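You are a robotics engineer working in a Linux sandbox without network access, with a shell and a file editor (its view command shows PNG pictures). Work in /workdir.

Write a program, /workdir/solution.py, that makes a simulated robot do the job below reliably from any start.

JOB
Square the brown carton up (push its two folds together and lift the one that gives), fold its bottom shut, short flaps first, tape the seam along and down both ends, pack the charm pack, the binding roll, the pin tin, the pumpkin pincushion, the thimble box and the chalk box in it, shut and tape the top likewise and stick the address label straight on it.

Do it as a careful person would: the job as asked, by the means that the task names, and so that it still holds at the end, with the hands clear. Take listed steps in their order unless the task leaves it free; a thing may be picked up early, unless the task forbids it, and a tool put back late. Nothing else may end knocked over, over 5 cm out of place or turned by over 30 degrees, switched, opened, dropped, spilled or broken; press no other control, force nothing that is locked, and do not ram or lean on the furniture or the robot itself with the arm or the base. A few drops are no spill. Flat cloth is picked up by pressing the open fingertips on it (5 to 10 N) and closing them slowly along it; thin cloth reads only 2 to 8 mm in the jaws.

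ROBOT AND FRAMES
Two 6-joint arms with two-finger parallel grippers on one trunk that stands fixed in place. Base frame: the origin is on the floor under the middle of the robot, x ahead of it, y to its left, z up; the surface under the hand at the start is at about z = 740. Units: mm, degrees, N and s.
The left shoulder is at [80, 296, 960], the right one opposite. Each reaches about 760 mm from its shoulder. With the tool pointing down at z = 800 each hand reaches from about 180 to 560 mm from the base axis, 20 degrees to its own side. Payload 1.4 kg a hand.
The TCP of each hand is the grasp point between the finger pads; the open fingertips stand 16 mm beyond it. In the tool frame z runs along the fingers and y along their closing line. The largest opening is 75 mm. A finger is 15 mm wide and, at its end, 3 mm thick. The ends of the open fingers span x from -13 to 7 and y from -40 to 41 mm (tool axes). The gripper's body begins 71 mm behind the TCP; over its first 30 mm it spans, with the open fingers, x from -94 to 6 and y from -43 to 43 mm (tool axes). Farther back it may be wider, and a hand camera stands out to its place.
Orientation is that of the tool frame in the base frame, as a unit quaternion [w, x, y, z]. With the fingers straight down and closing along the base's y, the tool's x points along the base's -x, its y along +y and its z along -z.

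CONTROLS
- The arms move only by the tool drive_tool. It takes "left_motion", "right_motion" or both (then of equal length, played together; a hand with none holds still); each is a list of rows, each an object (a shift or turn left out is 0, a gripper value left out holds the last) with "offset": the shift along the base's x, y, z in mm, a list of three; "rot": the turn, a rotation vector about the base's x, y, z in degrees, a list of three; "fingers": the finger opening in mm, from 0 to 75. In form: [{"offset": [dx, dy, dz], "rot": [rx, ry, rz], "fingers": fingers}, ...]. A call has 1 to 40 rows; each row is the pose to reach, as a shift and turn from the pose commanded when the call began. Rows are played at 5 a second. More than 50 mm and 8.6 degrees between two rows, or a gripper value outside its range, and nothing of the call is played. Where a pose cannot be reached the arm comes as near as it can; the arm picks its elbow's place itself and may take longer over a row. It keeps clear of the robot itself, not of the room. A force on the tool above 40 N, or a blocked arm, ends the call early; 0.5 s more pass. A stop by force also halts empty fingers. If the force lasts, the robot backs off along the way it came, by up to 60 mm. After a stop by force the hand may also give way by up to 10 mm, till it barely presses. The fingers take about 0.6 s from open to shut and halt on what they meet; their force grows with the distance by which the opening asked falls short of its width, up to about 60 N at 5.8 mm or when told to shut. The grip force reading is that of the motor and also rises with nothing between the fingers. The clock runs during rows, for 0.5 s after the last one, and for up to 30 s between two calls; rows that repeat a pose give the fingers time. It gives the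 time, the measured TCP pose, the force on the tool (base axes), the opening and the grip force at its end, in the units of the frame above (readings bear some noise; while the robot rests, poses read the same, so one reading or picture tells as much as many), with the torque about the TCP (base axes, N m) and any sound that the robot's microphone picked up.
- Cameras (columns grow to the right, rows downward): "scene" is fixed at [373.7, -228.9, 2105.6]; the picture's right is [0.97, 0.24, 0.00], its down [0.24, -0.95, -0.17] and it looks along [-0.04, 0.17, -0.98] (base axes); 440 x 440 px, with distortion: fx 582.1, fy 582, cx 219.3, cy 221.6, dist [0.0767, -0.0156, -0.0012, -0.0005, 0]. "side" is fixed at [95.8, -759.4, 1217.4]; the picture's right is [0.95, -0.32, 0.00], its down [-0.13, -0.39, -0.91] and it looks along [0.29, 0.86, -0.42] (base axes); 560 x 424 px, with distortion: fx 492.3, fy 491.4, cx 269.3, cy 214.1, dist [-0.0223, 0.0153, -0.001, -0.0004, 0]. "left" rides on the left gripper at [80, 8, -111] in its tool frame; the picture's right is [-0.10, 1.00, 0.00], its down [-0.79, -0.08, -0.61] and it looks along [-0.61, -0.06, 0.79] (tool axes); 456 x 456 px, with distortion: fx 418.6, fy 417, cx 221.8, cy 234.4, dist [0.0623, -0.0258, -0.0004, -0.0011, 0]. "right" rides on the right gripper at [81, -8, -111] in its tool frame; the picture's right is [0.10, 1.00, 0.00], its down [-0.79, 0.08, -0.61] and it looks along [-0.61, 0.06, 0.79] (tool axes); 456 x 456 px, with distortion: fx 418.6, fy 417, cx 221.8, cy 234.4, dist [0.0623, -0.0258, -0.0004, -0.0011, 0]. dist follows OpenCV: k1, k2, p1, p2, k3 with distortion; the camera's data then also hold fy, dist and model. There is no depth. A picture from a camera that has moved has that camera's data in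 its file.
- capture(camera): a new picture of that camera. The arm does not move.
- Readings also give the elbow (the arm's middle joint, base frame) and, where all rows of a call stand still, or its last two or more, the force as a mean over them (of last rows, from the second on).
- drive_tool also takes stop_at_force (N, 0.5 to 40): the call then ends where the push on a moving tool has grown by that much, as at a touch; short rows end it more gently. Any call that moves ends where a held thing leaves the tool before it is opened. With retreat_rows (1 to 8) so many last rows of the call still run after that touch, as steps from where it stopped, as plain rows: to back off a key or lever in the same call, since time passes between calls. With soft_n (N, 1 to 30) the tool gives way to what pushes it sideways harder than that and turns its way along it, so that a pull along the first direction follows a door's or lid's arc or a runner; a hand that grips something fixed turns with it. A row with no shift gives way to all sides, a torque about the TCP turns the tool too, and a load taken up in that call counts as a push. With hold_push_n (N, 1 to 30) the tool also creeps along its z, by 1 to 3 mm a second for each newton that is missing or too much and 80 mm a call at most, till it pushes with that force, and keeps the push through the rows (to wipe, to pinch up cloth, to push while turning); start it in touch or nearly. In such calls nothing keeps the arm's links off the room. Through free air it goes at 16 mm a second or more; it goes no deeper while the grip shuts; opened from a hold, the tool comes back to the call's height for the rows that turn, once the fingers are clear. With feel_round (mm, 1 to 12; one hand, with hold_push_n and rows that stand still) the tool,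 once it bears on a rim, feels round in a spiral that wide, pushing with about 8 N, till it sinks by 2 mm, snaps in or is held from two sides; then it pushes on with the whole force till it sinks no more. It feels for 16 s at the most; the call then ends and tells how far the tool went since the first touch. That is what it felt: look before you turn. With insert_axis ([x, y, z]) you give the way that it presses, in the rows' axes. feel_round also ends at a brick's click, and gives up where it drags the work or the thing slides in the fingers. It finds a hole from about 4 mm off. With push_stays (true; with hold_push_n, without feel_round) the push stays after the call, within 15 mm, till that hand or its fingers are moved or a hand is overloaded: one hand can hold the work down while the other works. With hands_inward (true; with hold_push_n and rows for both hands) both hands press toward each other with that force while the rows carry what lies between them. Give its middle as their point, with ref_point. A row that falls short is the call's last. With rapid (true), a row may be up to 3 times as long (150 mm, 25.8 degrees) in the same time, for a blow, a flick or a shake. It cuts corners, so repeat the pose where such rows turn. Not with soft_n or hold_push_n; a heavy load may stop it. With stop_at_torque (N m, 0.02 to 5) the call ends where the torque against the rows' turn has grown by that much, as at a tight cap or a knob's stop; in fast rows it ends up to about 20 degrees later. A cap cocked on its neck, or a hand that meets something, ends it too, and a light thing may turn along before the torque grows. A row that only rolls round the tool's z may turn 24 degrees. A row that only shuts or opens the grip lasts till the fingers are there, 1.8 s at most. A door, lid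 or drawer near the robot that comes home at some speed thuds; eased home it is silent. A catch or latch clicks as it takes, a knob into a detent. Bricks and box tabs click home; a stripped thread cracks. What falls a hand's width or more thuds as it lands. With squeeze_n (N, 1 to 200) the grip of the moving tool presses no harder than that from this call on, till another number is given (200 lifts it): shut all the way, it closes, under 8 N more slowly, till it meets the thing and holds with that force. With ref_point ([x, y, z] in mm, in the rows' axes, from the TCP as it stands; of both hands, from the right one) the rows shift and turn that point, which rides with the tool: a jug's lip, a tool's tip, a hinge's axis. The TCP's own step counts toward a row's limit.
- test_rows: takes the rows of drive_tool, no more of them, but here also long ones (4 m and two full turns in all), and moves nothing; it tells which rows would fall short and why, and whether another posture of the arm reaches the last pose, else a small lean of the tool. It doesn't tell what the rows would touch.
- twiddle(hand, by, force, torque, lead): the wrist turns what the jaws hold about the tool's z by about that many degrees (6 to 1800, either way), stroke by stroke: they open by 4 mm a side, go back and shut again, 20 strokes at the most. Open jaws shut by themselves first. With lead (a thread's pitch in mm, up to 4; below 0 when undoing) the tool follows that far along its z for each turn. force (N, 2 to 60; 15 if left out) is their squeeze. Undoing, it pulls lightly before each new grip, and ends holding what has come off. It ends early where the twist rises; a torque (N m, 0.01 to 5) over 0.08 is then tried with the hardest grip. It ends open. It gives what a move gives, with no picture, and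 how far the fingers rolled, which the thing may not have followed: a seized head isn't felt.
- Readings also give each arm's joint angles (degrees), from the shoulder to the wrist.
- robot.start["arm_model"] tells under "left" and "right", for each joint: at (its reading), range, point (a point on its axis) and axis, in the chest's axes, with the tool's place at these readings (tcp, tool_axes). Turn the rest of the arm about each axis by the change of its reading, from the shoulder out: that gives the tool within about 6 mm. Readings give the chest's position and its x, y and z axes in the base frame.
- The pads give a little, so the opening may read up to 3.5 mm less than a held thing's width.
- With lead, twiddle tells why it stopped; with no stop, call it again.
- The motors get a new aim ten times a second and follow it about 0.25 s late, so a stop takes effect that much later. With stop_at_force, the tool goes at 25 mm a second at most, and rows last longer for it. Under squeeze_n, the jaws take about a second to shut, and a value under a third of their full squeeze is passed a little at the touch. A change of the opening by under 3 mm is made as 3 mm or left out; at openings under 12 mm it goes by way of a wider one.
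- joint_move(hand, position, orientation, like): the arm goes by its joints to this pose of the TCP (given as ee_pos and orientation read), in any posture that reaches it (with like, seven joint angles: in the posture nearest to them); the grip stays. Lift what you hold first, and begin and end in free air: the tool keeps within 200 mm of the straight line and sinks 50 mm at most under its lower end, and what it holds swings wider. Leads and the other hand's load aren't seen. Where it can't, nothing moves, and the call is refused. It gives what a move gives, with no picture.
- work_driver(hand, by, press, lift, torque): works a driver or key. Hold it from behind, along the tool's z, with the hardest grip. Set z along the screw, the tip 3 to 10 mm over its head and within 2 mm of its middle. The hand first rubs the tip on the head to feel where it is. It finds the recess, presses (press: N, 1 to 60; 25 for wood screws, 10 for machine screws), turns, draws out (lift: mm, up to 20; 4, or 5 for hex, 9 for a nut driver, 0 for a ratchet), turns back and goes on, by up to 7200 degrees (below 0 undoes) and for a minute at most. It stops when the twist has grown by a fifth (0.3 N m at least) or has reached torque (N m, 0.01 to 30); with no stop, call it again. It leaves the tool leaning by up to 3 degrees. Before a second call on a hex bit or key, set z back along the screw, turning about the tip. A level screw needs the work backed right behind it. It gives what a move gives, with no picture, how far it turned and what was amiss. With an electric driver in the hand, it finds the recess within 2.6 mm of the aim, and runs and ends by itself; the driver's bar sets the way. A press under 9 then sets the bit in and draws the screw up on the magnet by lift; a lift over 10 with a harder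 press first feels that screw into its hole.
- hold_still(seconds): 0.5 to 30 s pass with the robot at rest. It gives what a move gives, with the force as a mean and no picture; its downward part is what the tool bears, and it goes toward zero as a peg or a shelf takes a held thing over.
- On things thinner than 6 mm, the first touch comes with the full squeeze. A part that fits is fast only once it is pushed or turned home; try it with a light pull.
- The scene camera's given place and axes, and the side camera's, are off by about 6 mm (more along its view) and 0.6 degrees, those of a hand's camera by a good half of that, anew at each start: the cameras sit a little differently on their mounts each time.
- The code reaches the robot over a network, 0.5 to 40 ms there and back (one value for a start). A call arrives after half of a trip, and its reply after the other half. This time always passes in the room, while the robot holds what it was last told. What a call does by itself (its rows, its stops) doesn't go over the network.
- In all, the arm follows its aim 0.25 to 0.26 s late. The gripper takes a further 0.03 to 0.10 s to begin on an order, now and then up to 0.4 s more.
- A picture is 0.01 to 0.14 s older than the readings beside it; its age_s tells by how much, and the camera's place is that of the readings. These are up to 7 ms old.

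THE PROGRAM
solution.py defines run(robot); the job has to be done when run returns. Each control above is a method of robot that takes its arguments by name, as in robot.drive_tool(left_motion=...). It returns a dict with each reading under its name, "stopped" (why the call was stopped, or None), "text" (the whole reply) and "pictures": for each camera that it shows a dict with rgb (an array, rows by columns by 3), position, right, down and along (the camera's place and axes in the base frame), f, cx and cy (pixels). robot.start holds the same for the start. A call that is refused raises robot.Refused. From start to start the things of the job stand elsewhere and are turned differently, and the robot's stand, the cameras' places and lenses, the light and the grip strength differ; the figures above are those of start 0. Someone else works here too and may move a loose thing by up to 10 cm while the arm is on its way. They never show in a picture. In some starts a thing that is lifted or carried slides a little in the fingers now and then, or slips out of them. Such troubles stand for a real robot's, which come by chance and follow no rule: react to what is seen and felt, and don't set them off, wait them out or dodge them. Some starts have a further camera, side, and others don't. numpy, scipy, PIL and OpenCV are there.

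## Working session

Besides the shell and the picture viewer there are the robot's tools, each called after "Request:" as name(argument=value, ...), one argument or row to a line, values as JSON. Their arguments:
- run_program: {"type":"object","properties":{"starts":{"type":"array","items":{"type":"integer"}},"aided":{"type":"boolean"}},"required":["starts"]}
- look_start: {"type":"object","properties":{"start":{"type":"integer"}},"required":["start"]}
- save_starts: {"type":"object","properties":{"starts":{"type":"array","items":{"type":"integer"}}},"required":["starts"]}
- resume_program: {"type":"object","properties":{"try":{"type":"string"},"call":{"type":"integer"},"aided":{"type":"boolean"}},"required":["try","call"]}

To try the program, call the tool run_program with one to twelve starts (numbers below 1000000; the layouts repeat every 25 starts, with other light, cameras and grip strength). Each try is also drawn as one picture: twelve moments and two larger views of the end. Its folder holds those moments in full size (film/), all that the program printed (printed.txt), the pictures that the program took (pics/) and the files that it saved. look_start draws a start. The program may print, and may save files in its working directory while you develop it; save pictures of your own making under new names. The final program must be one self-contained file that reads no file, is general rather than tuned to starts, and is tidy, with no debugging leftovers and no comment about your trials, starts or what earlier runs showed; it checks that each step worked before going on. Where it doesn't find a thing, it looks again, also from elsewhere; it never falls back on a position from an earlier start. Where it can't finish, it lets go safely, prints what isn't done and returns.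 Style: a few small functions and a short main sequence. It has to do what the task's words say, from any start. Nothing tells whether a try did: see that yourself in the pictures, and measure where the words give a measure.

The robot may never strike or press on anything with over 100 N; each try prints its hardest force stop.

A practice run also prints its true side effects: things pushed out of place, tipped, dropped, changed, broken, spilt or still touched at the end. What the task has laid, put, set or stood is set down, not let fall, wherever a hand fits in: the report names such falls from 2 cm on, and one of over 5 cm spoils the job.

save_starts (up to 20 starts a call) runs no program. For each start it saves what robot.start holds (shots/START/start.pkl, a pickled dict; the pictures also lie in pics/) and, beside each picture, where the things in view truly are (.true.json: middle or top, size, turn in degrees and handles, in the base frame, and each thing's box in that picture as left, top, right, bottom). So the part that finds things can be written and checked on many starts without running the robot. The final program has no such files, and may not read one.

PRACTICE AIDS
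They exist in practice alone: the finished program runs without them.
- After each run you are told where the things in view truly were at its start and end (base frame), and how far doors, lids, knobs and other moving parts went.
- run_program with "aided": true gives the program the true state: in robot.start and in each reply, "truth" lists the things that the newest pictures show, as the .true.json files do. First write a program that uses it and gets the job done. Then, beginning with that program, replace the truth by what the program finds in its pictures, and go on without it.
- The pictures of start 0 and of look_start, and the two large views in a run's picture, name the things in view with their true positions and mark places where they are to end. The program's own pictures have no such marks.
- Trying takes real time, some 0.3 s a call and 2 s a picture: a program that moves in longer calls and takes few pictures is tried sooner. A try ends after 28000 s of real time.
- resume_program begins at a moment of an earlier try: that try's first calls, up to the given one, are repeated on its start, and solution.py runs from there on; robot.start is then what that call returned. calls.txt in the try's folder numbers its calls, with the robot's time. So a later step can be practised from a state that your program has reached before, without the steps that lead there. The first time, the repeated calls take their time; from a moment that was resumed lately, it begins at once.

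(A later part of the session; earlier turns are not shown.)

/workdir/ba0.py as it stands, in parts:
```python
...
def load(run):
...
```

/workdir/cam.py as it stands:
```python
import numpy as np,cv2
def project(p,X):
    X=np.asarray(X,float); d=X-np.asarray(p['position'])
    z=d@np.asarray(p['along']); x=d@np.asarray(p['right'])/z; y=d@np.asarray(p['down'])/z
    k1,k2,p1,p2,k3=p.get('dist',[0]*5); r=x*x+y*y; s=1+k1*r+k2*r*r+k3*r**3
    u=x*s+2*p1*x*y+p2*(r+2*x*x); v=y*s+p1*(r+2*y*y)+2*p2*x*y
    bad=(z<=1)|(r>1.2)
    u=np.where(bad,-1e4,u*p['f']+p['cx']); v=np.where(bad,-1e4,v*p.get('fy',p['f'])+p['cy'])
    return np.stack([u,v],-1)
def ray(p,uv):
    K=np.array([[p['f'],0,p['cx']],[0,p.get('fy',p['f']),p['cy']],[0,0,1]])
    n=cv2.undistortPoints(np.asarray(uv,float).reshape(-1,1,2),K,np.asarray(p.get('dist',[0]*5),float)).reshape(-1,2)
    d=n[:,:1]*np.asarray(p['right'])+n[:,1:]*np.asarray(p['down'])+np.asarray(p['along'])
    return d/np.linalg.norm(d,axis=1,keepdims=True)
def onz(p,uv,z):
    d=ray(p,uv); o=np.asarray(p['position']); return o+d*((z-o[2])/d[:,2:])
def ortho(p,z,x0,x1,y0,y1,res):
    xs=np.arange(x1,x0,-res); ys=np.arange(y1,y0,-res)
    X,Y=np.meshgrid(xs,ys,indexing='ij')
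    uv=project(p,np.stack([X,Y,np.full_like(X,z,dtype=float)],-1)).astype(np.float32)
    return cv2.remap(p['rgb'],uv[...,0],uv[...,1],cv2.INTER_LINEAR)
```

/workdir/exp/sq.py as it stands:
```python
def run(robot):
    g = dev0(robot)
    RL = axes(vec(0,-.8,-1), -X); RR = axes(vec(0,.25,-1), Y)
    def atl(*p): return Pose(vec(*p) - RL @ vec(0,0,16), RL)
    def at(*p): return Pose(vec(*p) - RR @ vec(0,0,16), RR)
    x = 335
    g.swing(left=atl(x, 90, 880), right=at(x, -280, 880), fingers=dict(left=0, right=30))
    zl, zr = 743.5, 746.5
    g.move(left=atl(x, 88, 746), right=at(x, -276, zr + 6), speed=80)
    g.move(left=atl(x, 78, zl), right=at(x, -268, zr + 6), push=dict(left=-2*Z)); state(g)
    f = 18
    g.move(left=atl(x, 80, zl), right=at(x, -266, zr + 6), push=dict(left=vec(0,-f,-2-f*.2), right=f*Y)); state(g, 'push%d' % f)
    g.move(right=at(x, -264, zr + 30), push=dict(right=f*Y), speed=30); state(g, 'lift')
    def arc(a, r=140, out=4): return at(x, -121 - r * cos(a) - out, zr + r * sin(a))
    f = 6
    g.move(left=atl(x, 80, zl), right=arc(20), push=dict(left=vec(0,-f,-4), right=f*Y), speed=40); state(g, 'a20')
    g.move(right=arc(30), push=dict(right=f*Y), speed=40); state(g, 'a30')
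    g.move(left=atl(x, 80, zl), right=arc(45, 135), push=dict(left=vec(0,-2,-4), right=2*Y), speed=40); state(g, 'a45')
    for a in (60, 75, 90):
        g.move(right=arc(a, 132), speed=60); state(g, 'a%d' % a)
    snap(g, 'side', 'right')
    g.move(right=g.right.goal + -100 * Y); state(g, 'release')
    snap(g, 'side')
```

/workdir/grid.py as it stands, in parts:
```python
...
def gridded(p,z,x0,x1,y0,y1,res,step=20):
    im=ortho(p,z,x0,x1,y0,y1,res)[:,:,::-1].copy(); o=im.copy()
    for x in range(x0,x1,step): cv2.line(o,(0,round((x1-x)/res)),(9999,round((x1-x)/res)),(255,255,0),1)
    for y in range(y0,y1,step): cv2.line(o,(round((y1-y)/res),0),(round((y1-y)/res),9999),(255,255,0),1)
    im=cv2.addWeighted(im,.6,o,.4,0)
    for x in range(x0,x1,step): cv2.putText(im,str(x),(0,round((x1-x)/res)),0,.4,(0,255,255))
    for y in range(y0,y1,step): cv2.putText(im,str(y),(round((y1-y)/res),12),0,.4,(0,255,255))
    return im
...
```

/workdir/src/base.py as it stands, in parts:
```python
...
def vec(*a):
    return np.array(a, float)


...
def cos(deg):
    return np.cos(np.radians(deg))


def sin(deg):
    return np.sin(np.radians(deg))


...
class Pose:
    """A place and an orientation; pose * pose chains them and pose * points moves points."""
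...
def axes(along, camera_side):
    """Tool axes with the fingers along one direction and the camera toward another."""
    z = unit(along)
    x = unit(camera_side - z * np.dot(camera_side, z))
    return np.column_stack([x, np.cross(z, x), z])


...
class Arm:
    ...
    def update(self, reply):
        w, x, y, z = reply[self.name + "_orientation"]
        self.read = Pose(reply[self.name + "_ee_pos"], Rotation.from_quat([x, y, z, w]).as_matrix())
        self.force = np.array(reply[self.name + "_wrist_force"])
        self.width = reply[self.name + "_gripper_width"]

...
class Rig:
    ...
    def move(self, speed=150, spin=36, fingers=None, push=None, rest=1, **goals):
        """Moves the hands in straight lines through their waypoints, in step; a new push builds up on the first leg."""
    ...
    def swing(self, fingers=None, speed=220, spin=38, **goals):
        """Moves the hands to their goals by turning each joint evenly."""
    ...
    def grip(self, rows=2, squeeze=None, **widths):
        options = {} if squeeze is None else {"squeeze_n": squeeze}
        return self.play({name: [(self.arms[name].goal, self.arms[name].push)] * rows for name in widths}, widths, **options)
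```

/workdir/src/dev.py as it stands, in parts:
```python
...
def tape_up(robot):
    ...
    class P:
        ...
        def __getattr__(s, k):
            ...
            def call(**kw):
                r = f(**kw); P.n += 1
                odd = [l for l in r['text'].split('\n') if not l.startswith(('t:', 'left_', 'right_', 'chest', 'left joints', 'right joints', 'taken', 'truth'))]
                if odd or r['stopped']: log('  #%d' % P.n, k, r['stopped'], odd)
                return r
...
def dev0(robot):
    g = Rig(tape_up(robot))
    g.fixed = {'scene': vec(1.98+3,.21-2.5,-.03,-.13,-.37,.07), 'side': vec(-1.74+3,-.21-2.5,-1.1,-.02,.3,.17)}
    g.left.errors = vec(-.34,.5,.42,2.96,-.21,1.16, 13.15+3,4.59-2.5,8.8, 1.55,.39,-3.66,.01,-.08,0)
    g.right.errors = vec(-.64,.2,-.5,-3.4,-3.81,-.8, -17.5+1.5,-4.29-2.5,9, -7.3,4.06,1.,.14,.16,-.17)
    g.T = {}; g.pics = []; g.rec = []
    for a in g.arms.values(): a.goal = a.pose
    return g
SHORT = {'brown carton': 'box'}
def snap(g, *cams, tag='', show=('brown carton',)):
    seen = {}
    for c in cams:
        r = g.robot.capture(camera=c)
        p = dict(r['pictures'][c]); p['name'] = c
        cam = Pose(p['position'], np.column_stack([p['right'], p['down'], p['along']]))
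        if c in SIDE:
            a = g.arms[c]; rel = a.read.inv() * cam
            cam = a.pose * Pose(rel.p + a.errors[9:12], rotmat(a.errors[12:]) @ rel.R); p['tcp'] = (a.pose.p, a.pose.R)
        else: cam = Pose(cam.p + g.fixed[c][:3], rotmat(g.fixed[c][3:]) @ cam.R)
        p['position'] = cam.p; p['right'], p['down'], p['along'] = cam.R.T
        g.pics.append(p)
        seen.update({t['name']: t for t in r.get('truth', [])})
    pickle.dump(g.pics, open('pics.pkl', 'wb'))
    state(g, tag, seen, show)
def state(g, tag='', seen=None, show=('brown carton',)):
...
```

Request:
run_program(
  starts=[0],
)

```text
start 0: the program ran to its end; ended at 28 s after 22 calls; force stops 0; side effects: none; picture: runs/010_start0/film.png
truly, at the start (base frame, mm): brown carton middle [348.0, -25.0, 742.0], turned -90.0 degrees; charm pack middle [253.0, 155.0, 752.0], turned -90.0 degrees; brown carton inside top [303.0, -25.0, 813.0], turned -90.0 degrees; binding roll middle [266.0, 282.0, 759.0], turned 173.0 degrees; pin tin middle [343.0, 155.0, 750.0], turned -90.0 degrees; pumpkin pincushion middle [458.0, 222.0, 756.0], turned -61.0 degrees; thimble box middle [541.0, 300.0, 756.0], turned -100.0 degrees; chalk box middle [433.0, 312.0, 750.0], turned -172.0 degrees; address label middle [531.0, 205.0, 815.0], turned -90.0 degrees; brown carton left bottom flap middle [266.0, 5.0, 748.0], turned to 0.0 degrees (shut 90.0, open 0.0); brown carton front bottom flap middle [262.0, -25.0, 742.0], turned to 0.0 degrees (shut 90.0, open 0.0); brown carton left wall middle [348.0, 5.0, 748.0], turned to 2.0 degrees (shut 90.0, open 0.0); brown carton back bottom flap middle [262.0, -165.0, 751.0], turned to 0.0 degrees (shut 90.0, open 0.0);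 brown carton left top flap middle [430.0, 5.0, 748.0], turned to 0.0 degrees (shut 90.0, open 0.0); brown carton back wall middle [348.0, -165.0, 751.0], turned to 178.0 degrees (shut 90.0, open 0.0); brown carton front top flap middle [434.0, -25.0, 742.0], turned to 0.0 degrees (shut 90.0, open 0.0)
truly, at the end (base frame, mm): brown carton middle [348.0, -25.0, 742.0], turned -90.0 degrees; charm pack middle [253.0, 155.0, 752.0], turned -90.0 degrees; brown carton inside top [303.0, -25.0, 813.0], turned -90.0 degrees; binding roll middle [266.0, 282.0, 759.0], turned 173.0 degrees; pin tin middle [343.0, 155.0, 750.0], turned -90.0 degrees; pumpkin pincushion middle [458.0, 222.0, 756.0], turned -61.0 degrees; thimble box middle [541.0, 300.0, 756.0], turned -100.0 degrees; chalk box middle [433.0, 312.0, 750.0], turned -172.0 degrees; address label middle [531.0, 205.0, 815.0], turned -90.0 degrees; red tape gun middle [382.0, -363.0, 769.0], turned 10.0 degrees; swift arm middle [368.0, -543.0, 748.0], turned 0.0 degrees; brown carton right bottom flap middle [266.0, -195.0, 744.0], turned to -0.0 degrees (shut 90.0, open 0.0); brown carton right wall middle [348.0, -195.0, 744.0], turned to 2.0 degrees (shut 90.0, open 0.0); brown carton back bottom flap middle [262.0, -165.0, 751.0], turned to 0.0 degrees (shut 90.0, open 0.0); brown carton back wall middle [348.0, -165.0, 751.0], turned to 178.0 degrees (shut 90.0, open 0.0); swift arm middle [368.0, -605.0, 748.0], turned 0.0 degrees
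truly, parts that move: brown carton left bottom flap turns from 90 (shut) to 0 (open) degrees: 0 at the start, 0 to 0 on the way, 0 at the end; brown carton front bottom flap turns from 90 (shut) to 0 (open) degrees: 0 at the start, 0 to 0 on the way, 0 at the end; brown carton left wall turns from 90 (shut) to 0 (open) degrees: 2 at the start, 2 to 2 on the way, 2 at the end; brown carton back bottom flap turns from 90 (shut) to 0 (open) degrees: 0 at the start, 0 to 0 on the way, 0 at the end; brown carton left top flap turns from 90 (shut) to 0 (open) degrees: 0 at the start, 0 to 0 on the way, 0 at the end; brown carton back wall turns from 90 (shut) to 0 (open) degrees: 178 at the start, 178 to 178 on the way, 178 at the end; brown carton front top flap turns from 90 (shut) to 0 (open) degrees: 0 at the start, 0 to 0 on the way, 0 at the end; brown carton right bottom flap turns from 90 (shut) to 0 (open) degrees: -0 at the start, -0 to -0 on the way, -0 at the end
```

```bash
cd /workdir && cat >> grid.py <<'E'
def plane(p,o,a,b,ra,rb,res,step=20):
    A,B=np.meshgrid(np.arange(ra[0],ra[1],res),np.arange(rb[0],rb[1],res))
    uv=project(p,o+A[...,None]*a+B[...,None]*b).astype(np.float32)
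    im=cv2.remap(p['rgb'],uv[...,0],uv[...,1],cv2.INTER_CUBIC)[:,:,::-1]; im=(255*(im/255.)**.7).astype(np.uint8).copy(); q=im.copy()
    for x in range(ra[0],ra[1],step): cv2.line(q,(round((x-ra[0])/res),0),(round((x-ra[0])/res),9999),(255,255,0))
    for y in range(rb[0],rb[1],step): cv2.line(q,(0,round((y-rb[0])/res)),(9999,round((y-rb[0])/res)),(255,255,0))
    im=cv2.addWeighted(im,.7,q,.3,0)
    for x in range(ra[0],ra[1],2*step): cv2.putText(im,str(x),(round((x-ra[0])/res),12),0,.4,(0,0,255))
    for y in range(rb[0],rb[1],step): cv2.putText(im,str(y),(0,round((y-rb[0])/res)),0,.4,(0,0,255))
    return im
def last(name='pics.pkl'):
    import glob,os,pickle
    return pickle.load(open(sorted(glob.glob('runs/*/'+name),key=os.path.getmtime)[-1],'rb'))
E
python3 -c "
from grid import *
P=last(); o=[]
for i in range(4):
    p,R=P[i]['tcp']
    o.append(plane(P[i],p-(0 if i<2 else 44)*R[:,0],R[:,0 if i<2 else 1],R[:,2],(-160,120) if i<2 else (-120,120),(-300,40),.6))
a=np.hstack(o)
c,s=np.cos(np.radians(10)),np.sin(np.radians(10)); u=np.array([c,s,0]);v=np.array([-s,c,0])
o=[plane(P[i],np.array([382,-363,z]),u,-v,r,(-80,80),.42) for i,z,r in ((5,784,(-180,-20)),(8,784,(-180,0)),(4,793,(-60,160)),(7,793,(20,180)))]
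b=np.hstack(o); W=max(a.shape[1],b.shape[1])
cv2.imwrite('v/a.png',np.vstack([np.pad(k,((0,0),(0,W-k.shape[1]),(0,0))) for k in (a,b)]))
"
```

```text
Traceback (most recent call last):
  File "<string>", line 5, in <module>
    p,R=P[i]['tcp']
        ~~~~^^^^^^^
KeyError: 'tcp'
```

View /workdir/v/a.png

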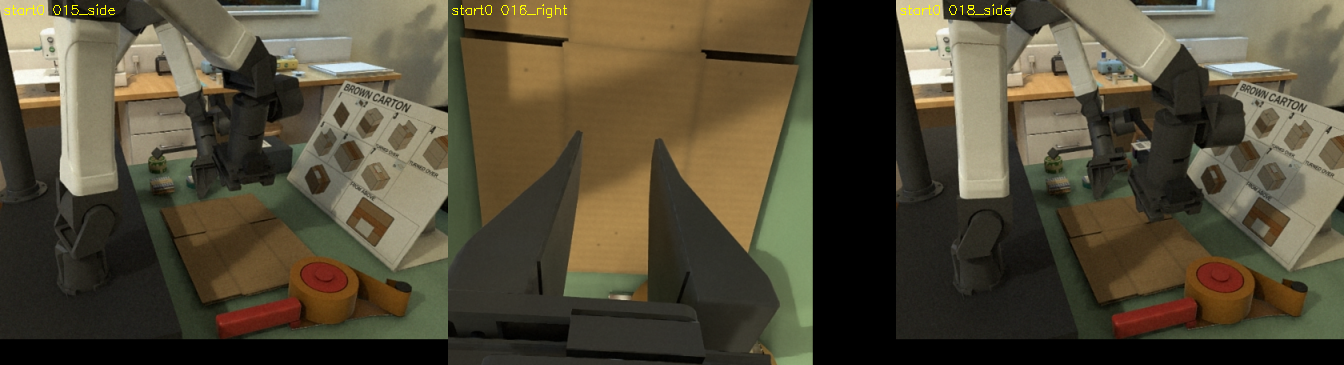

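```bash
cd /workdir && sed -i "s/        g.pics.append(p)/        p['hands'] = {h: (m.pose.p, m.pose.R, m.width) for h, m in g.arms.items()}; p['truth'] = r.get('truth'); p['tag'] = tag\n        g.pics.append(p)/" src/dev.py && python3 -c "
from grid import *
P=last(); Q=last('rec.pkl'); o=[]
for i in range(4):
    p,R=Q[i]['right']['pose']
    o.append(plane(P[i],p-(0 if i<2 else 44)*R[:,0],R[:,0 if i<2 else 1],R[:,2],(-160,120) if i<2 else (-120,120),(-300,40),.6))
a=np.hstack(o)
c,s=np.cos(np.radians(10)),np.sin(np.radians(10)); u=np.array([c,s,0]);v=np.array([-s,c,0])
o=[plane(P[i],np.array([382,-363,z]),u,-v,r,(-80,80),.42) for i,z,r in ((5,784,(-180,-20)),(8,784,(-180,0)),(4,793,(-60,160)),(7,793,(20,180)))]
b=np.hstack(o); W=max(a.shape[1],b.shape[1])
cv2.imwrite('v/a.png',np.vstack([np.pad(k,((0,0),(0,W-k.shape[1]),(0,0))) for k in (a,b)]))
"
```

```text
(no output)
```

View /workdir/v/a.png

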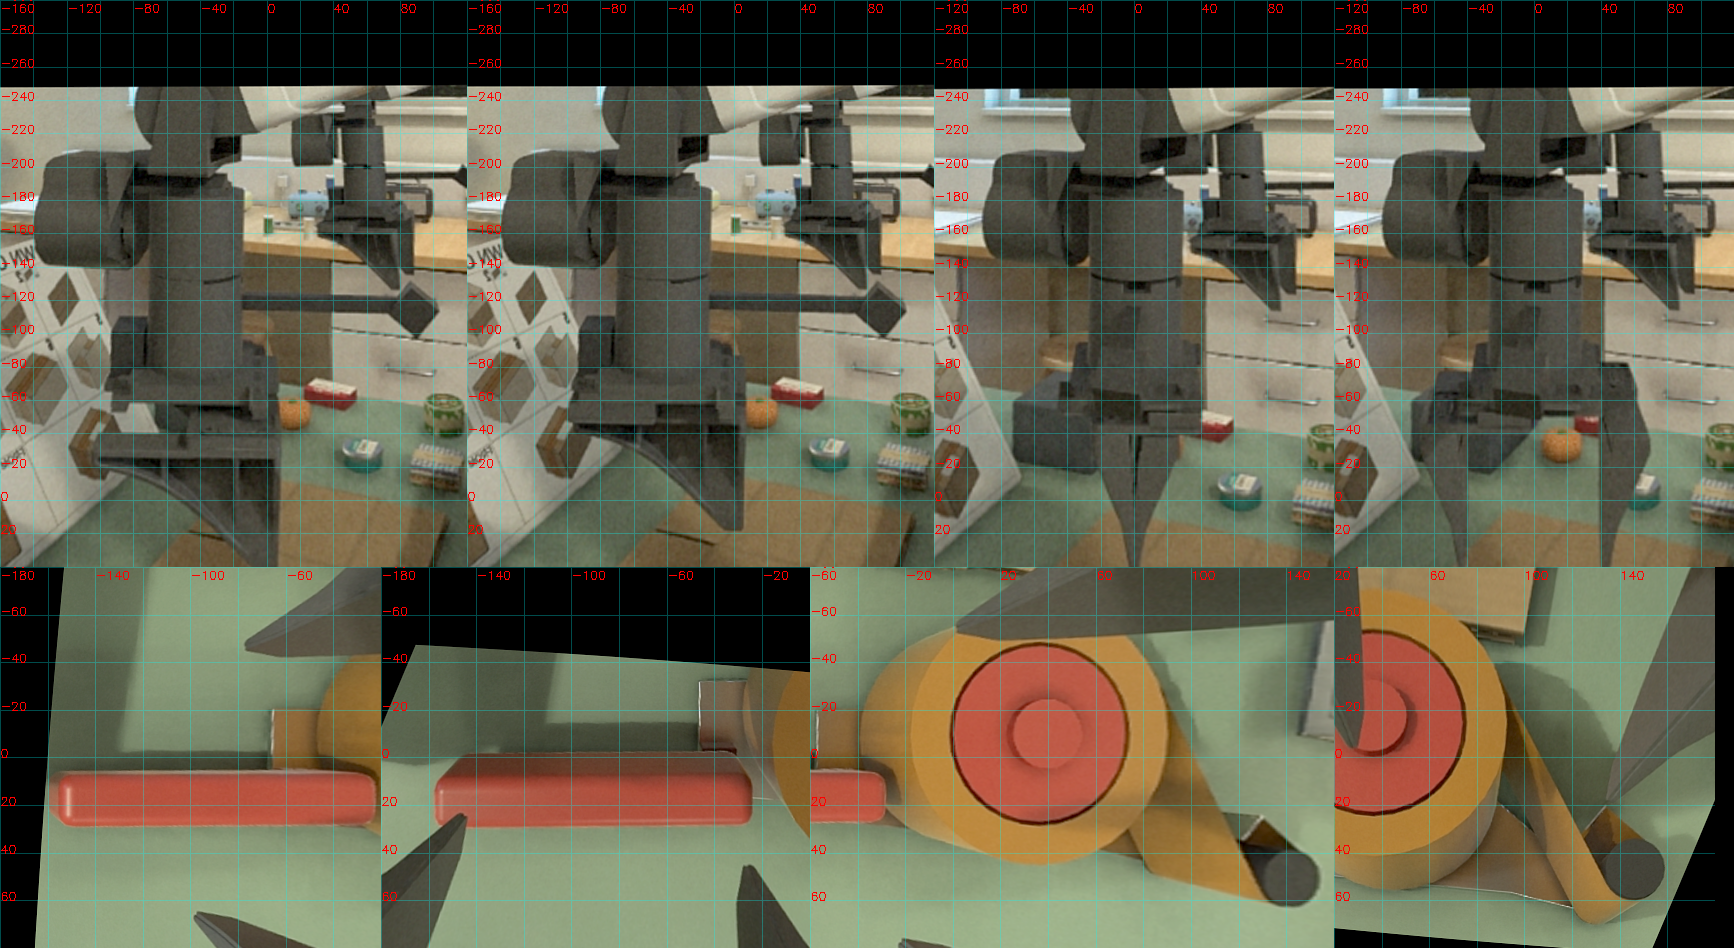

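```bash
cd /workdir
sed -i 's/x = 335/x = 325/; s/RR = axes(vec(0,.25,-1), Y)/RR = axes(vec(0,.1,-1), Y)/; s/right=30/right=20/' exp/sq.py && ./mk exp/sq.py
```

```text
(no output)
```

Request:
run_program(
  starts=[0],
  aided=true,
)

```text
start 0: the program ran to its end; ended at 21 s after 15 calls; force stops 0; side effects: none; picture: runs/011_start0/film.png
truly, at the start (base frame, mm): brown carton middle [348.0, -25.0, 742.0], turned -90.0 degrees; charm pack middle [253.0, 155.0, 752.0], turned -90.0 degrees; brown carton inside top [303.0, -25.0, 813.0], turned -90.0 degrees; binding roll middle [266.0, 282.0, 759.0], turned 173.0 degrees; pin tin middle [343.0, 155.0, 750.0], turned -90.0 degrees; pumpkin pincushion middle [458.0, 222.0, 756.0], turned -61.0 degrees; thimble box middle [541.0, 300.0, 756.0], turned -100.0 degrees; chalk box middle [433.0, 312.0, 750.0], turned -172.0 degrees; address label middle [531.0, 205.0, 815.0], turned -90.0 degrees; brown carton left bottom flap middle [266.0, 5.0, 748.0], turned to 0.0 degrees (shut 90.0, open 0.0); brown carton front bottom flap middle [262.0, -25.0, 742.0], turned to 0.0 degrees (shut 90.0, open 0.0); brown carton left wall middle [348.0, 5.0, 748.0], turned to 2.0 degrees (shut 90.0, open 0.0); brown carton back bottom flap middle [262.0, -165.0, 751.0], turned to 0.0 degrees (shut 90.0, open 0.0); brown carton left top flap middle [430.0, 5.0, 748.0], turned to 0.0 degrees (shut 90.0, open 0.0); brown carton back wall middle [348.0, -165.0, 751.0], turned to 178.0 degrees (shut 90.0, open 0.0); brown carton front top flap middle [434.0, -25.0, 742.0], turned to 0.0 degrees (shut 90.0, open 0.0)
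truly, at the end (base frame, mm): brown carton middle [351.0, -20.0, 742.0], turned -91.0 degrees; charm pack middle [253.0, 155.0, 752.0], turned -90.0 degrees; brown carton inside top [306.0, -19.0, 813.0], turned -91.0 degrees; binding roll middle [266.0, 282.0, 759.0], turned 173.0 degrees; pin tin middle [343.0, 155.0, 750.0], turned -90.0 degrees; pumpkin pincushion middle [458.0, 222.0, 756.0], turned -61.0 degrees; thimble box middle [541.0, 300.0, 756.0], turned -100.0 degrees; chalk box middle [433.0, 312.0, 750.0], turned -172.0 degrees; address label middle [531.0, 205.0, 815.0], turned -90.0 degrees; brown carton left wall middle [351.0, 24.0, 785.0], turned to 34.6 degrees (shut 90.0, open 0.0); brown carton left bottom flap middle [269.0, 25.0, 785.0], turned to 0.0 degrees (shut 90.0, open 0.0); brown carton back wall middle [349.0, -135.0, 825.0], turned to 145.4 degrees (shut 90.0, open 0.0); brown carton right wall middle [349.0, -179.0, 782.0], turned to 34.6 degrees (shut 90.0, open 0.0); brown carton front bottom flap middle [264.0, -19.0, 742.0], turned to 0.0 degrees (shut 90.0, open 0.0); brown carton back bottom flap middle [263.0, -134.0, 825.0], turned to 0.0 degrees (shut 90.0, open 0.0); brown carton left top flap middle [434.0, 23.0, 785.0], turned to 0.0 degrees (shut 90.0, open 0.0)
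truly, parts that move: brown carton left bottom flap turns from 90 (shut) to 0 (open) degrees: 0 at the start, 0 to 0 on the way, 0 at the end; brown carton front bottom flap turns from 90 (shut) to 0 (open) degrees: 0 at the start, 0 to 0 on the way, 0 at the end; brown carton left wall turns from 90 (shut) to 0 (open) degrees: 2 at the start, 2 to 89.8 on the way, 34.6 at the end; brown carton back bottom flap turns from 90 (shut) to 0 (open) degrees: 0 at the start, 0 to 0 on the way, 0 at the end; brown carton left top flap turns from 90 (shut) to 0 (open) degrees: 0 at the start, 0 to 0 on the way, 0 at the end; brown carton back wall turns from 90 (shut) to 0 (open) degrees: 178 at the start, 90.2 to 178 on the way, 145.4 at the end; brown carton front top flap turns from 90 (shut) to 0 (open) degrees: 0 at the start, 0 to 0 on the way, 0 at the end; brown carton right wall turns from 90 (shut) to 0 (open) degrees: 2 at the start, 2 to 89.8 on the way, 34.6 at the end
```

```bash
cd /workdir && ./show 3 .8
```

```text
runs/011_start0/
#3  l [325  96 757] e[0 8 1] F[0 6 7] w0 | r [ 326 -271  769] e[ 1 -2  1] F[0 0 0] w20 
       carton[349 -24 742] y-90 t0 BB=0 BW=178 LB=0 LW=2 RB=0 RW=2
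#4 push18 l [326  88 758] e[ 1 -2  2] F[ 0 19  5] w0 | r [ 330 -263  772] e[5 5 3] F[  1 -15   0] w20 
       carton[350 -19 742] y-90 t0 BW=177 FB=0 LB=0 LW=2 RB=0 RW=2
#5 lift l [326  89 758] e[ 1 -1  2] F[ 0 18  5] w0 | r [ 331 -259  797] e[6 6 5] F[  1 -18   0] w20 
       carton[350 -19 742] y-90 t0 BW=166 FB=0 LB=0 LW=13 RB=0 RW=13
#6 a20 l [326  91 758] e[1 1 2] F[0 7 5] w0 | r [ 327 -258  810] e[2 0 0] F[ 1 -7  0] w20 
       carton[350 -19 743] y-90 t1 BB=0 BW=163 LB=0 LW=16 RB=0 RW=16
#7 a30 l [326  91 758] e[1 1 2] F[1 8 5] w0 | r [ 328 -246  834] e[3 2 2] F[ 0 -7  0] w20 
       carton[350 -19 742] y-90 t0 BB=0 BW=150 FB=0 LB=0 LW=30 RB=0 RW=30
#8 a45 l [326  92 757] e[1 2 1] F[0 4 5] w0 | r [ 328 -231  857] e[ 3 -9 -1] F[ 0 -6  2] w20 
       carton[350 -19 742] y-90 t0 BB=0 BW=138 FB=0 LB=0 LW=41 RB=0 RW=41
#9 a60 l [326  92 757] e[1 2 1] F[0 4 5] w0 | r [ 327 -211  875] e[  2 -18  -2] F[-1 -6  3] w20 
       carton[351 -19 742] y-91 t0 BB=0 BW=127 FB=0 LB=0 LW=52 RB=0 RW=52
#10 a75 l [326  92 757] e[1 2 1] F[0 3 5] w0 | r [ 327 -177  894] e[  2 -16   4] F[ 0 -5  6] w20 
       carton[351 -20 743] y-91 t1 BB=0 BW=111 LB=0 LT=0 LW=69 RB=0 RW=69
#11 a90 l [326  92 757] e[1 2 1] F[1 3 6] w0 | r [ 329 -130  904] e[ 4 -3  9] F[-1 -3  5] w20 
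       carton[351 -20 743] y-91 t1 BB=0 BW=90 LB=0 LT=0 LW=89 RB=0 RW=89
#13  l [326  92 757] e[1 2 1] F[1 3 6] w0 | r [ 329 -130  904] e[ 4 -3  9] F[-1 -3  5] w20 
       carton[351 -20 743] y-91 t1 BB=0 BW=90 LB=0 LT=0 LW=89 RB=0 RW=89
#14 release l [325  92 757] e[0 2 1] F[0 5 6] w0 | r [ 326 -227  894] e[1 0 0] F[ 1  0 -1] w20 
       carton[351 -20 742] y-91 t0 BB=0 BW=145 FB=0 LB=0 LT=0 LW=34 RW=34
#15  l [325  92 757] e[0 2 1] F[0 5 6] w0 | r [ 326 -227  894] e[1 0 0] F[ 1  0 -1] w20 
       carton[351 -20 742] y-91 t0 BB=0 BW=145 FB=0 LB=0 LT=0 LW=34 RW=34
```

```bash
cd /workdir && python3 - <<'E'
s=open('src/dev.py').read()
s=s.replace("    for a in g.arms.values(): a.goal = a.pose\n","    for a in g.arms.values(): a.goal = a.pose\n    resume(g)\n")
s=s.replace("                r = f(**kw); P.n += 1\n","                keep(P.g) if P.g else 0\n                r = f(**kw); P.n += 1\n").replace("        n = 0\n","        n = 0; g = None\n")
s+='''
import base64, io
RESUME = None
_ST = open('states.bin', 'wb')
class _Pk(pickle.Pickler):
    def persistent_id(s, o):
        if type(o).__module__ == Pose.__module__ and not isinstance(o, type): return (type(o).__name__, dict(o.__dict__))
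class _Up(pickle.Unpickler):
    def persistent_load(s, i):
        o = globals()[i[0]].__new__(globals()[i[0]]); o.__dict__.update(i[1]); return o
def keep(g):
    b = io.BytesIO()
    _Pk(b).dump(({h: dict(a.__dict__) for h, a in g.arms.items()}, {k: v for k, v in g.__dict__.items() if k not in ('robot', 'arms', 'left', 'right', 'reply', 'pics', 'rec')}))
    pickle.dump((type(g.robot).n, b.getvalue()), _ST); _ST.flush()
def resume(g):
    P = type(g.robot); P.g = g
    if RESUME:
        P.n = RESUME[0]
        arms, rest = _Up(io.BytesIO(base64.b64decode(RESUME[1]))).load()
        for h, d in arms.items(): g.arms[h].__dict__.update(d)
        g.__dict__.update(rest)
'''
open('src/dev.py','w').write(s)
E
cat > mk <<'E'
#!/usr/bin/env python3
# mk files... [@run:call]
import sys,pickle,base64,glob,os,py_compile
os.chdir('/workdir')
fs=[a for a in sys.argv[1:] if a[0]!='@']
s=''.join(open(f).read() for f in ['src/base.py','src/dev.py']+fs)
for a in sys.argv[1:]:
    if a[0]=='@':
        r,c=a[1:].split(':'); d=glob.glob(f'runs/{r}*')[0]; f=open(d+'/states.bin','rb'); S={}
        try:
            while 1: n,b=pickle.load(f); S[n]=b
        except EOFError: pass
        s+='\nRESUME = (%s, %r)\n'%(c,base64.b64encode(S[int(c)])); print(d)
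open('solution.py','w').write(s); py_compile.compile('solution.py',doraise=True)
E
python3 - <<'E'
s=open('/workdir/exp/sq.py').read()
a=s.index("    snap(g, 'side', 'right')")
s=s[:a].replace("; state(g, 'a%d' % a)","")+'''    g.robot.hold_still(seconds=30)
    g.move(right=g.right.goal + -110 * Y, speed=40); state(g, 'release after 30s')
    g.robot.hold_still(seconds=30); g.grip(right=60); state(g, 'after 30s more')
    # straddle the corner
    def strad(a):
        R = axes(vec(0, sin(110 - a / 2 - 30), -cos(110 - a / 2 - 30)), -X)
        return Pose(vec(345, -120 - 140 * cos(a), 746 + 140 * sin(a)) + R[:, 2] * 6, R)
    g.move(right=g.right.goal + vec(0, -30, 30)); g.swing(right=strad(45) + vec(0, -40, 20))
    g.move(right=[strad(40) + vec(0, -40, 0), strad(45)]); snap(g, 'right')
    for a in (70, 90, 105):
        g.move(right=strad(a), push=dict(right=vec(0, 3, -4 if a > 80 else 0)), speed=60); state(g, 'a%d' % a)
    snap(g, 'right', 'side')
    g.move(right=strad(105), push=dict(right=vec(0, 1, -8)))
    g.move(left=[g.left.goal + vec(0, 20, 30), g.left.goal + vec(0, 170, 150)]); state(g, 'left away')
    for a in (120, 135, 145):
        g.move(right=strad(a), push=dict(right=vec(0, 0, -4)), speed=60); state(g, 'a%d' % a)
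    snap(g, 'right', 'side')
    g.move(right=[strad(120), strad(100) + 40 * Z, strad(90) + 80 * Z], speed=60)
    snap(g, 'side'); keep(g)
'''
open('/workdir/exp/sq.py','w').write(s)
E
./mk exp/sq.py
```

```text
(no output)
```

Request:
run_program(
  starts=[0],
  aided=true,
)

```text
start 0: the program ran to its end; ended at 110 s after 33 calls; force stops 0; side effects: none; picture: runs/012_start0/film.png
truly, at the start (base frame, mm): brown carton middle [348.0, -25.0, 742.0], turned -90.0 degrees; charm pack middle [253.0, 155.0, 752.0], turned -90.0 degrees; brown carton inside top [303.0, -25.0, 813.0], turned -90.0 degrees; binding roll middle [266.0, 282.0, 759.0], turned 173.0 degrees; pin tin middle [343.0, 155.0, 750.0], turned -90.0 degrees; pumpkin pincushion middle [458.0, 222.0, 756.0], turned -61.0 degrees; thimble box middle [541.0, 300.0, 756.0], turned -100.0 degrees; chalk box middle [433.0, 312.0, 750.0], turned -172.0 degrees; address label middle [531.0, 205.0, 815.0], turned -90.0 degrees; brown carton left bottom flap middle [266.0, 5.0, 748.0], turned to 0.0 degrees (shut 90.0, open 0.0); brown carton front bottom flap middle [262.0, -25.0, 742.0], turned to 0.0 degrees (shut 90.0, open 0.0); brown carton left wall middle [348.0, 5.0, 748.0], turned to 2.0 degrees (shut 90.0, open 0.0); brown carton back bottom flap middle [262.0, -165.0, 751.0], turned to 0.0 degrees (shut 90.0, open 0.0); brown carton left top flap middle [430.0, 5.0, 748.0], turned to 0.0 degrees (shut 90.0, open 0.0); brown carton back wall middle [348.0, -165.0, 751.0], turned to 178.0 degrees (shut 90.0, open 0.0); brown carton front top flap middle [434.0, -25.0, 742.0], turned to 0.0 degrees (shut 90.0, open 0.0)
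truly, at the end (base frame, mm): brown carton middle [352.0, -23.0, 742.0], turned -93.0 degrees; charm pack middle [253.0, 161.0, 752.0], turned -90.0 degrees; binding roll middle [266.0, 282.0, 759.0], turned 173.0 degrees; pin tin middle [343.0, 155.0, 750.0], turned -90.0 degrees; pumpkin pincushion middle [458.0, 222.0, 756.0], turned -61.0 degrees; thimble box middle [541.0, 300.0, 756.0], turned -100.0 degrees; chalk box middle [433.0, 312.0, 750.0], turned -172.0 degrees; address label middle [531.0, 205.0, 815.0], turned -90.0 degrees; brown carton back wall middle [352.0, -28.0, 885.0], turned to 92.3 degrees (shut 90.0, open 0.0); brown carton back bottom flap middle [266.0, -24.0, 885.0], turned to 0.0 degrees (shut 90.0, open 0.0); brown carton back top flap middle [438.0, -32.0, 885.0], turned to 0.0 degrees (shut 90.0, open 0.0); brown carton right wall middle [347.0, -127.0, 814.0], turned to 87.7 degrees (shut 90.0, open 0.0); brown carton right bottom flap middle [265.0, -124.0, 813.0], turned to -0.0 degrees (shut 90.0, open 0.0); brown carton right top flap middle [430.0, -131.0, 813.0], turned to -0.0 degrees (shut 90.0, open 0.0); brown carton left wall middle [356.0, 76.0, 814.0], turned to 87.7 degrees (shut 90.0, open 0.0); brown carton left bottom flap middle [274.0, 79.0, 814.0], turned to 1.0 degrees (shut 90.0, open 0.0)
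truly, parts that move: brown carton left bottom flap turns from 90 (shut) to 0 (open) degrees: 0 at the start, 0 to 1 on the way, 1 at the end; brown carton front bottom flap turns from 90 (shut) to 0 (open) degrees: 0 at the start, 0 to 0.1 on the way, 0.1 at the end; brown carton left wall turns from 90 (shut) to 0 (open) degrees: 2 at the start, 2 to 106.8 on the way, 87.7 at the end; brown carton back bottom flap turns from 90 (shut) to 0 (open) degrees: 0 at the start, 0 to 0 on the way, 0 at the end; brown carton left top flap turns from 90 (shut) to 0 (open) degrees: 0 at the start, 0 to 4 on the way, 4 at the end; brown carton back wall turns from 90 (shut) to 0 (open) degrees: 178 at the start, 45 to 178 on the way, 92.3 at the end; brown carton front top flap turns from 90 (shut) to 0 (open) degrees: 0 at the start, 0 to 0.9 on the way, 0.9 at the end; brown carton right wall turns from 90 (shut) to 0 (open) degrees: 2 at the start, 2 to 135 on the way, 87.7 at the end
```

```bash
cd /workdir && ./show 3 .8 | tail -n +14
```

```text
#13 release after 30s l [327  92 757] e[2 2 1] F[0 3 7] w0 | r [ 326 -236  893] e[ 1  0 -1] F[ 1  0 -1] w20 
       carton[350 -20 742] y-91 t0 BW=135 FB=0 LB=0 LT=0 LW=44 RB=0 RW=44
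#15 after 30s more l [327  92 757] e[2 2 1] F[1 3 6] w0 | r [ 326 -237  893] e[ 1  0 -1] F[ 0  1 -1] w60 
       carton[350 -20 742] y-91 t0 BW=135 FB=0 LB=0 LT=0 LW=44 RB=0 RW=44
#19  l [327  92 757] e[2 2 1] F[0 3 5] w0 | r [ 343 -213  840] e[-2  1 -2] F[1 0 0] w60 
       carton[350 -20 742] y-91 t0 BB=0 BW=135 LB=0 LW=44 RB=0 RT=0 RW=44
#20 a70 l [327  92 757] e[2 2 1] F[0 3 6] w0 | r [ 344 -158  876] e[-1  6  2] F[ 0 -2 -1] w60 
       carton[350 -20 743] y-91 t0 BB=0 BW=114 LB=0 LW=65 RB=0 RT=0 RW=65
#21 a90 l [327  92 757] e[2 2 1] F[1 4 7] w0 | r [ 348 -116  886] e[3 0 5] F[ 1 -4  4] w60 
       carton[353 -20 743] y-90 t0 BB=0 BW=93 LB=0 LW=86 RB=0 RT=0 RW=86
#22 a105 l [327  92 757] e[2 2 1] F[1 3 2] w0 | r [347 -78 885] e[2 3 9] F[-2 -4  7] w59 
       carton[352 -23 743] y-90 t1 BW=73 LB=0 LT=4 LW=106 RB=0 RT=0 RW=106
#24  l [327  92 757] e[2 2 1] F[1 3 2] w0 | r [347 -78 885] e[2 3 9] F[-2 -4  7] w59 
       carton[352 -23 743] y-90 t1 BB=0 BW=73 LB=0 LT=4 LW=106 RB=0 RT=0 RW=106
#26 left away l [324 260 906] e[-1  0  0] F[0 0 0] w0 | r [348 -75 881] e[3 6 5] F[0 0 8] w59 
       carton[352 -24 742] y-90 t0 BB=0 BT=0 BW=70 FB=0 FT=0 RB=0 RT=0 RW=109
#27 a120 l [324 260 906] e[-1  0  0] F[-1  0  0] w0 | r [349 -40 864] e[4 8 3] F[-1  0  3] w59 
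       carton[352 -24 742] y-90 t0 BB=0 BT=0 BW=52 FB=0 FT=0 RB=0 RT=0 RW=127
#28 a135 l [324 260 906] e[-1  0  0] F[0 0 0] w0 | r [348 -17 856] e[ 3  3 17] F[-1 -4 10] w58 
       carton[354 -17 742] y-91 t0 BB=0 BT=0 BW=45 FB=0 RB=0 RT=0 RW=135
#29 a145 l [324 260 906] e[-1  0  0] F[0 0 0] w0 | r [351   5 857] e[ 6  9 36] F[ 1 -4 17] w61 
       carton[356   6 742] y-92 t0 BB=0 BT=0 BW=45 FB=0 FT=0 RB=0 RT=0 RW=135
#31  l [324 260 906] e[-1  0  0] F[0 0 0] w0 | r [351   5 857] e[ 6  9 36] F[ 1 -4 17] w61 
       carton[356   6 742] y-92 t0 BB=0 BT=0 BW=45 FB=0 RB=0 RT=0 RW=135
#33  l [324 260 906] e[-1  0  0] F[ 0 -1  0] w0 | r [ 346 -116  959] e[ 1  1 -2] F[1 0 0] w61 
       carton[352 -23 742] y-93 t0 BB=0 BT=0 BW=92 LW=87 RB=0 RT=0 RW=87
```

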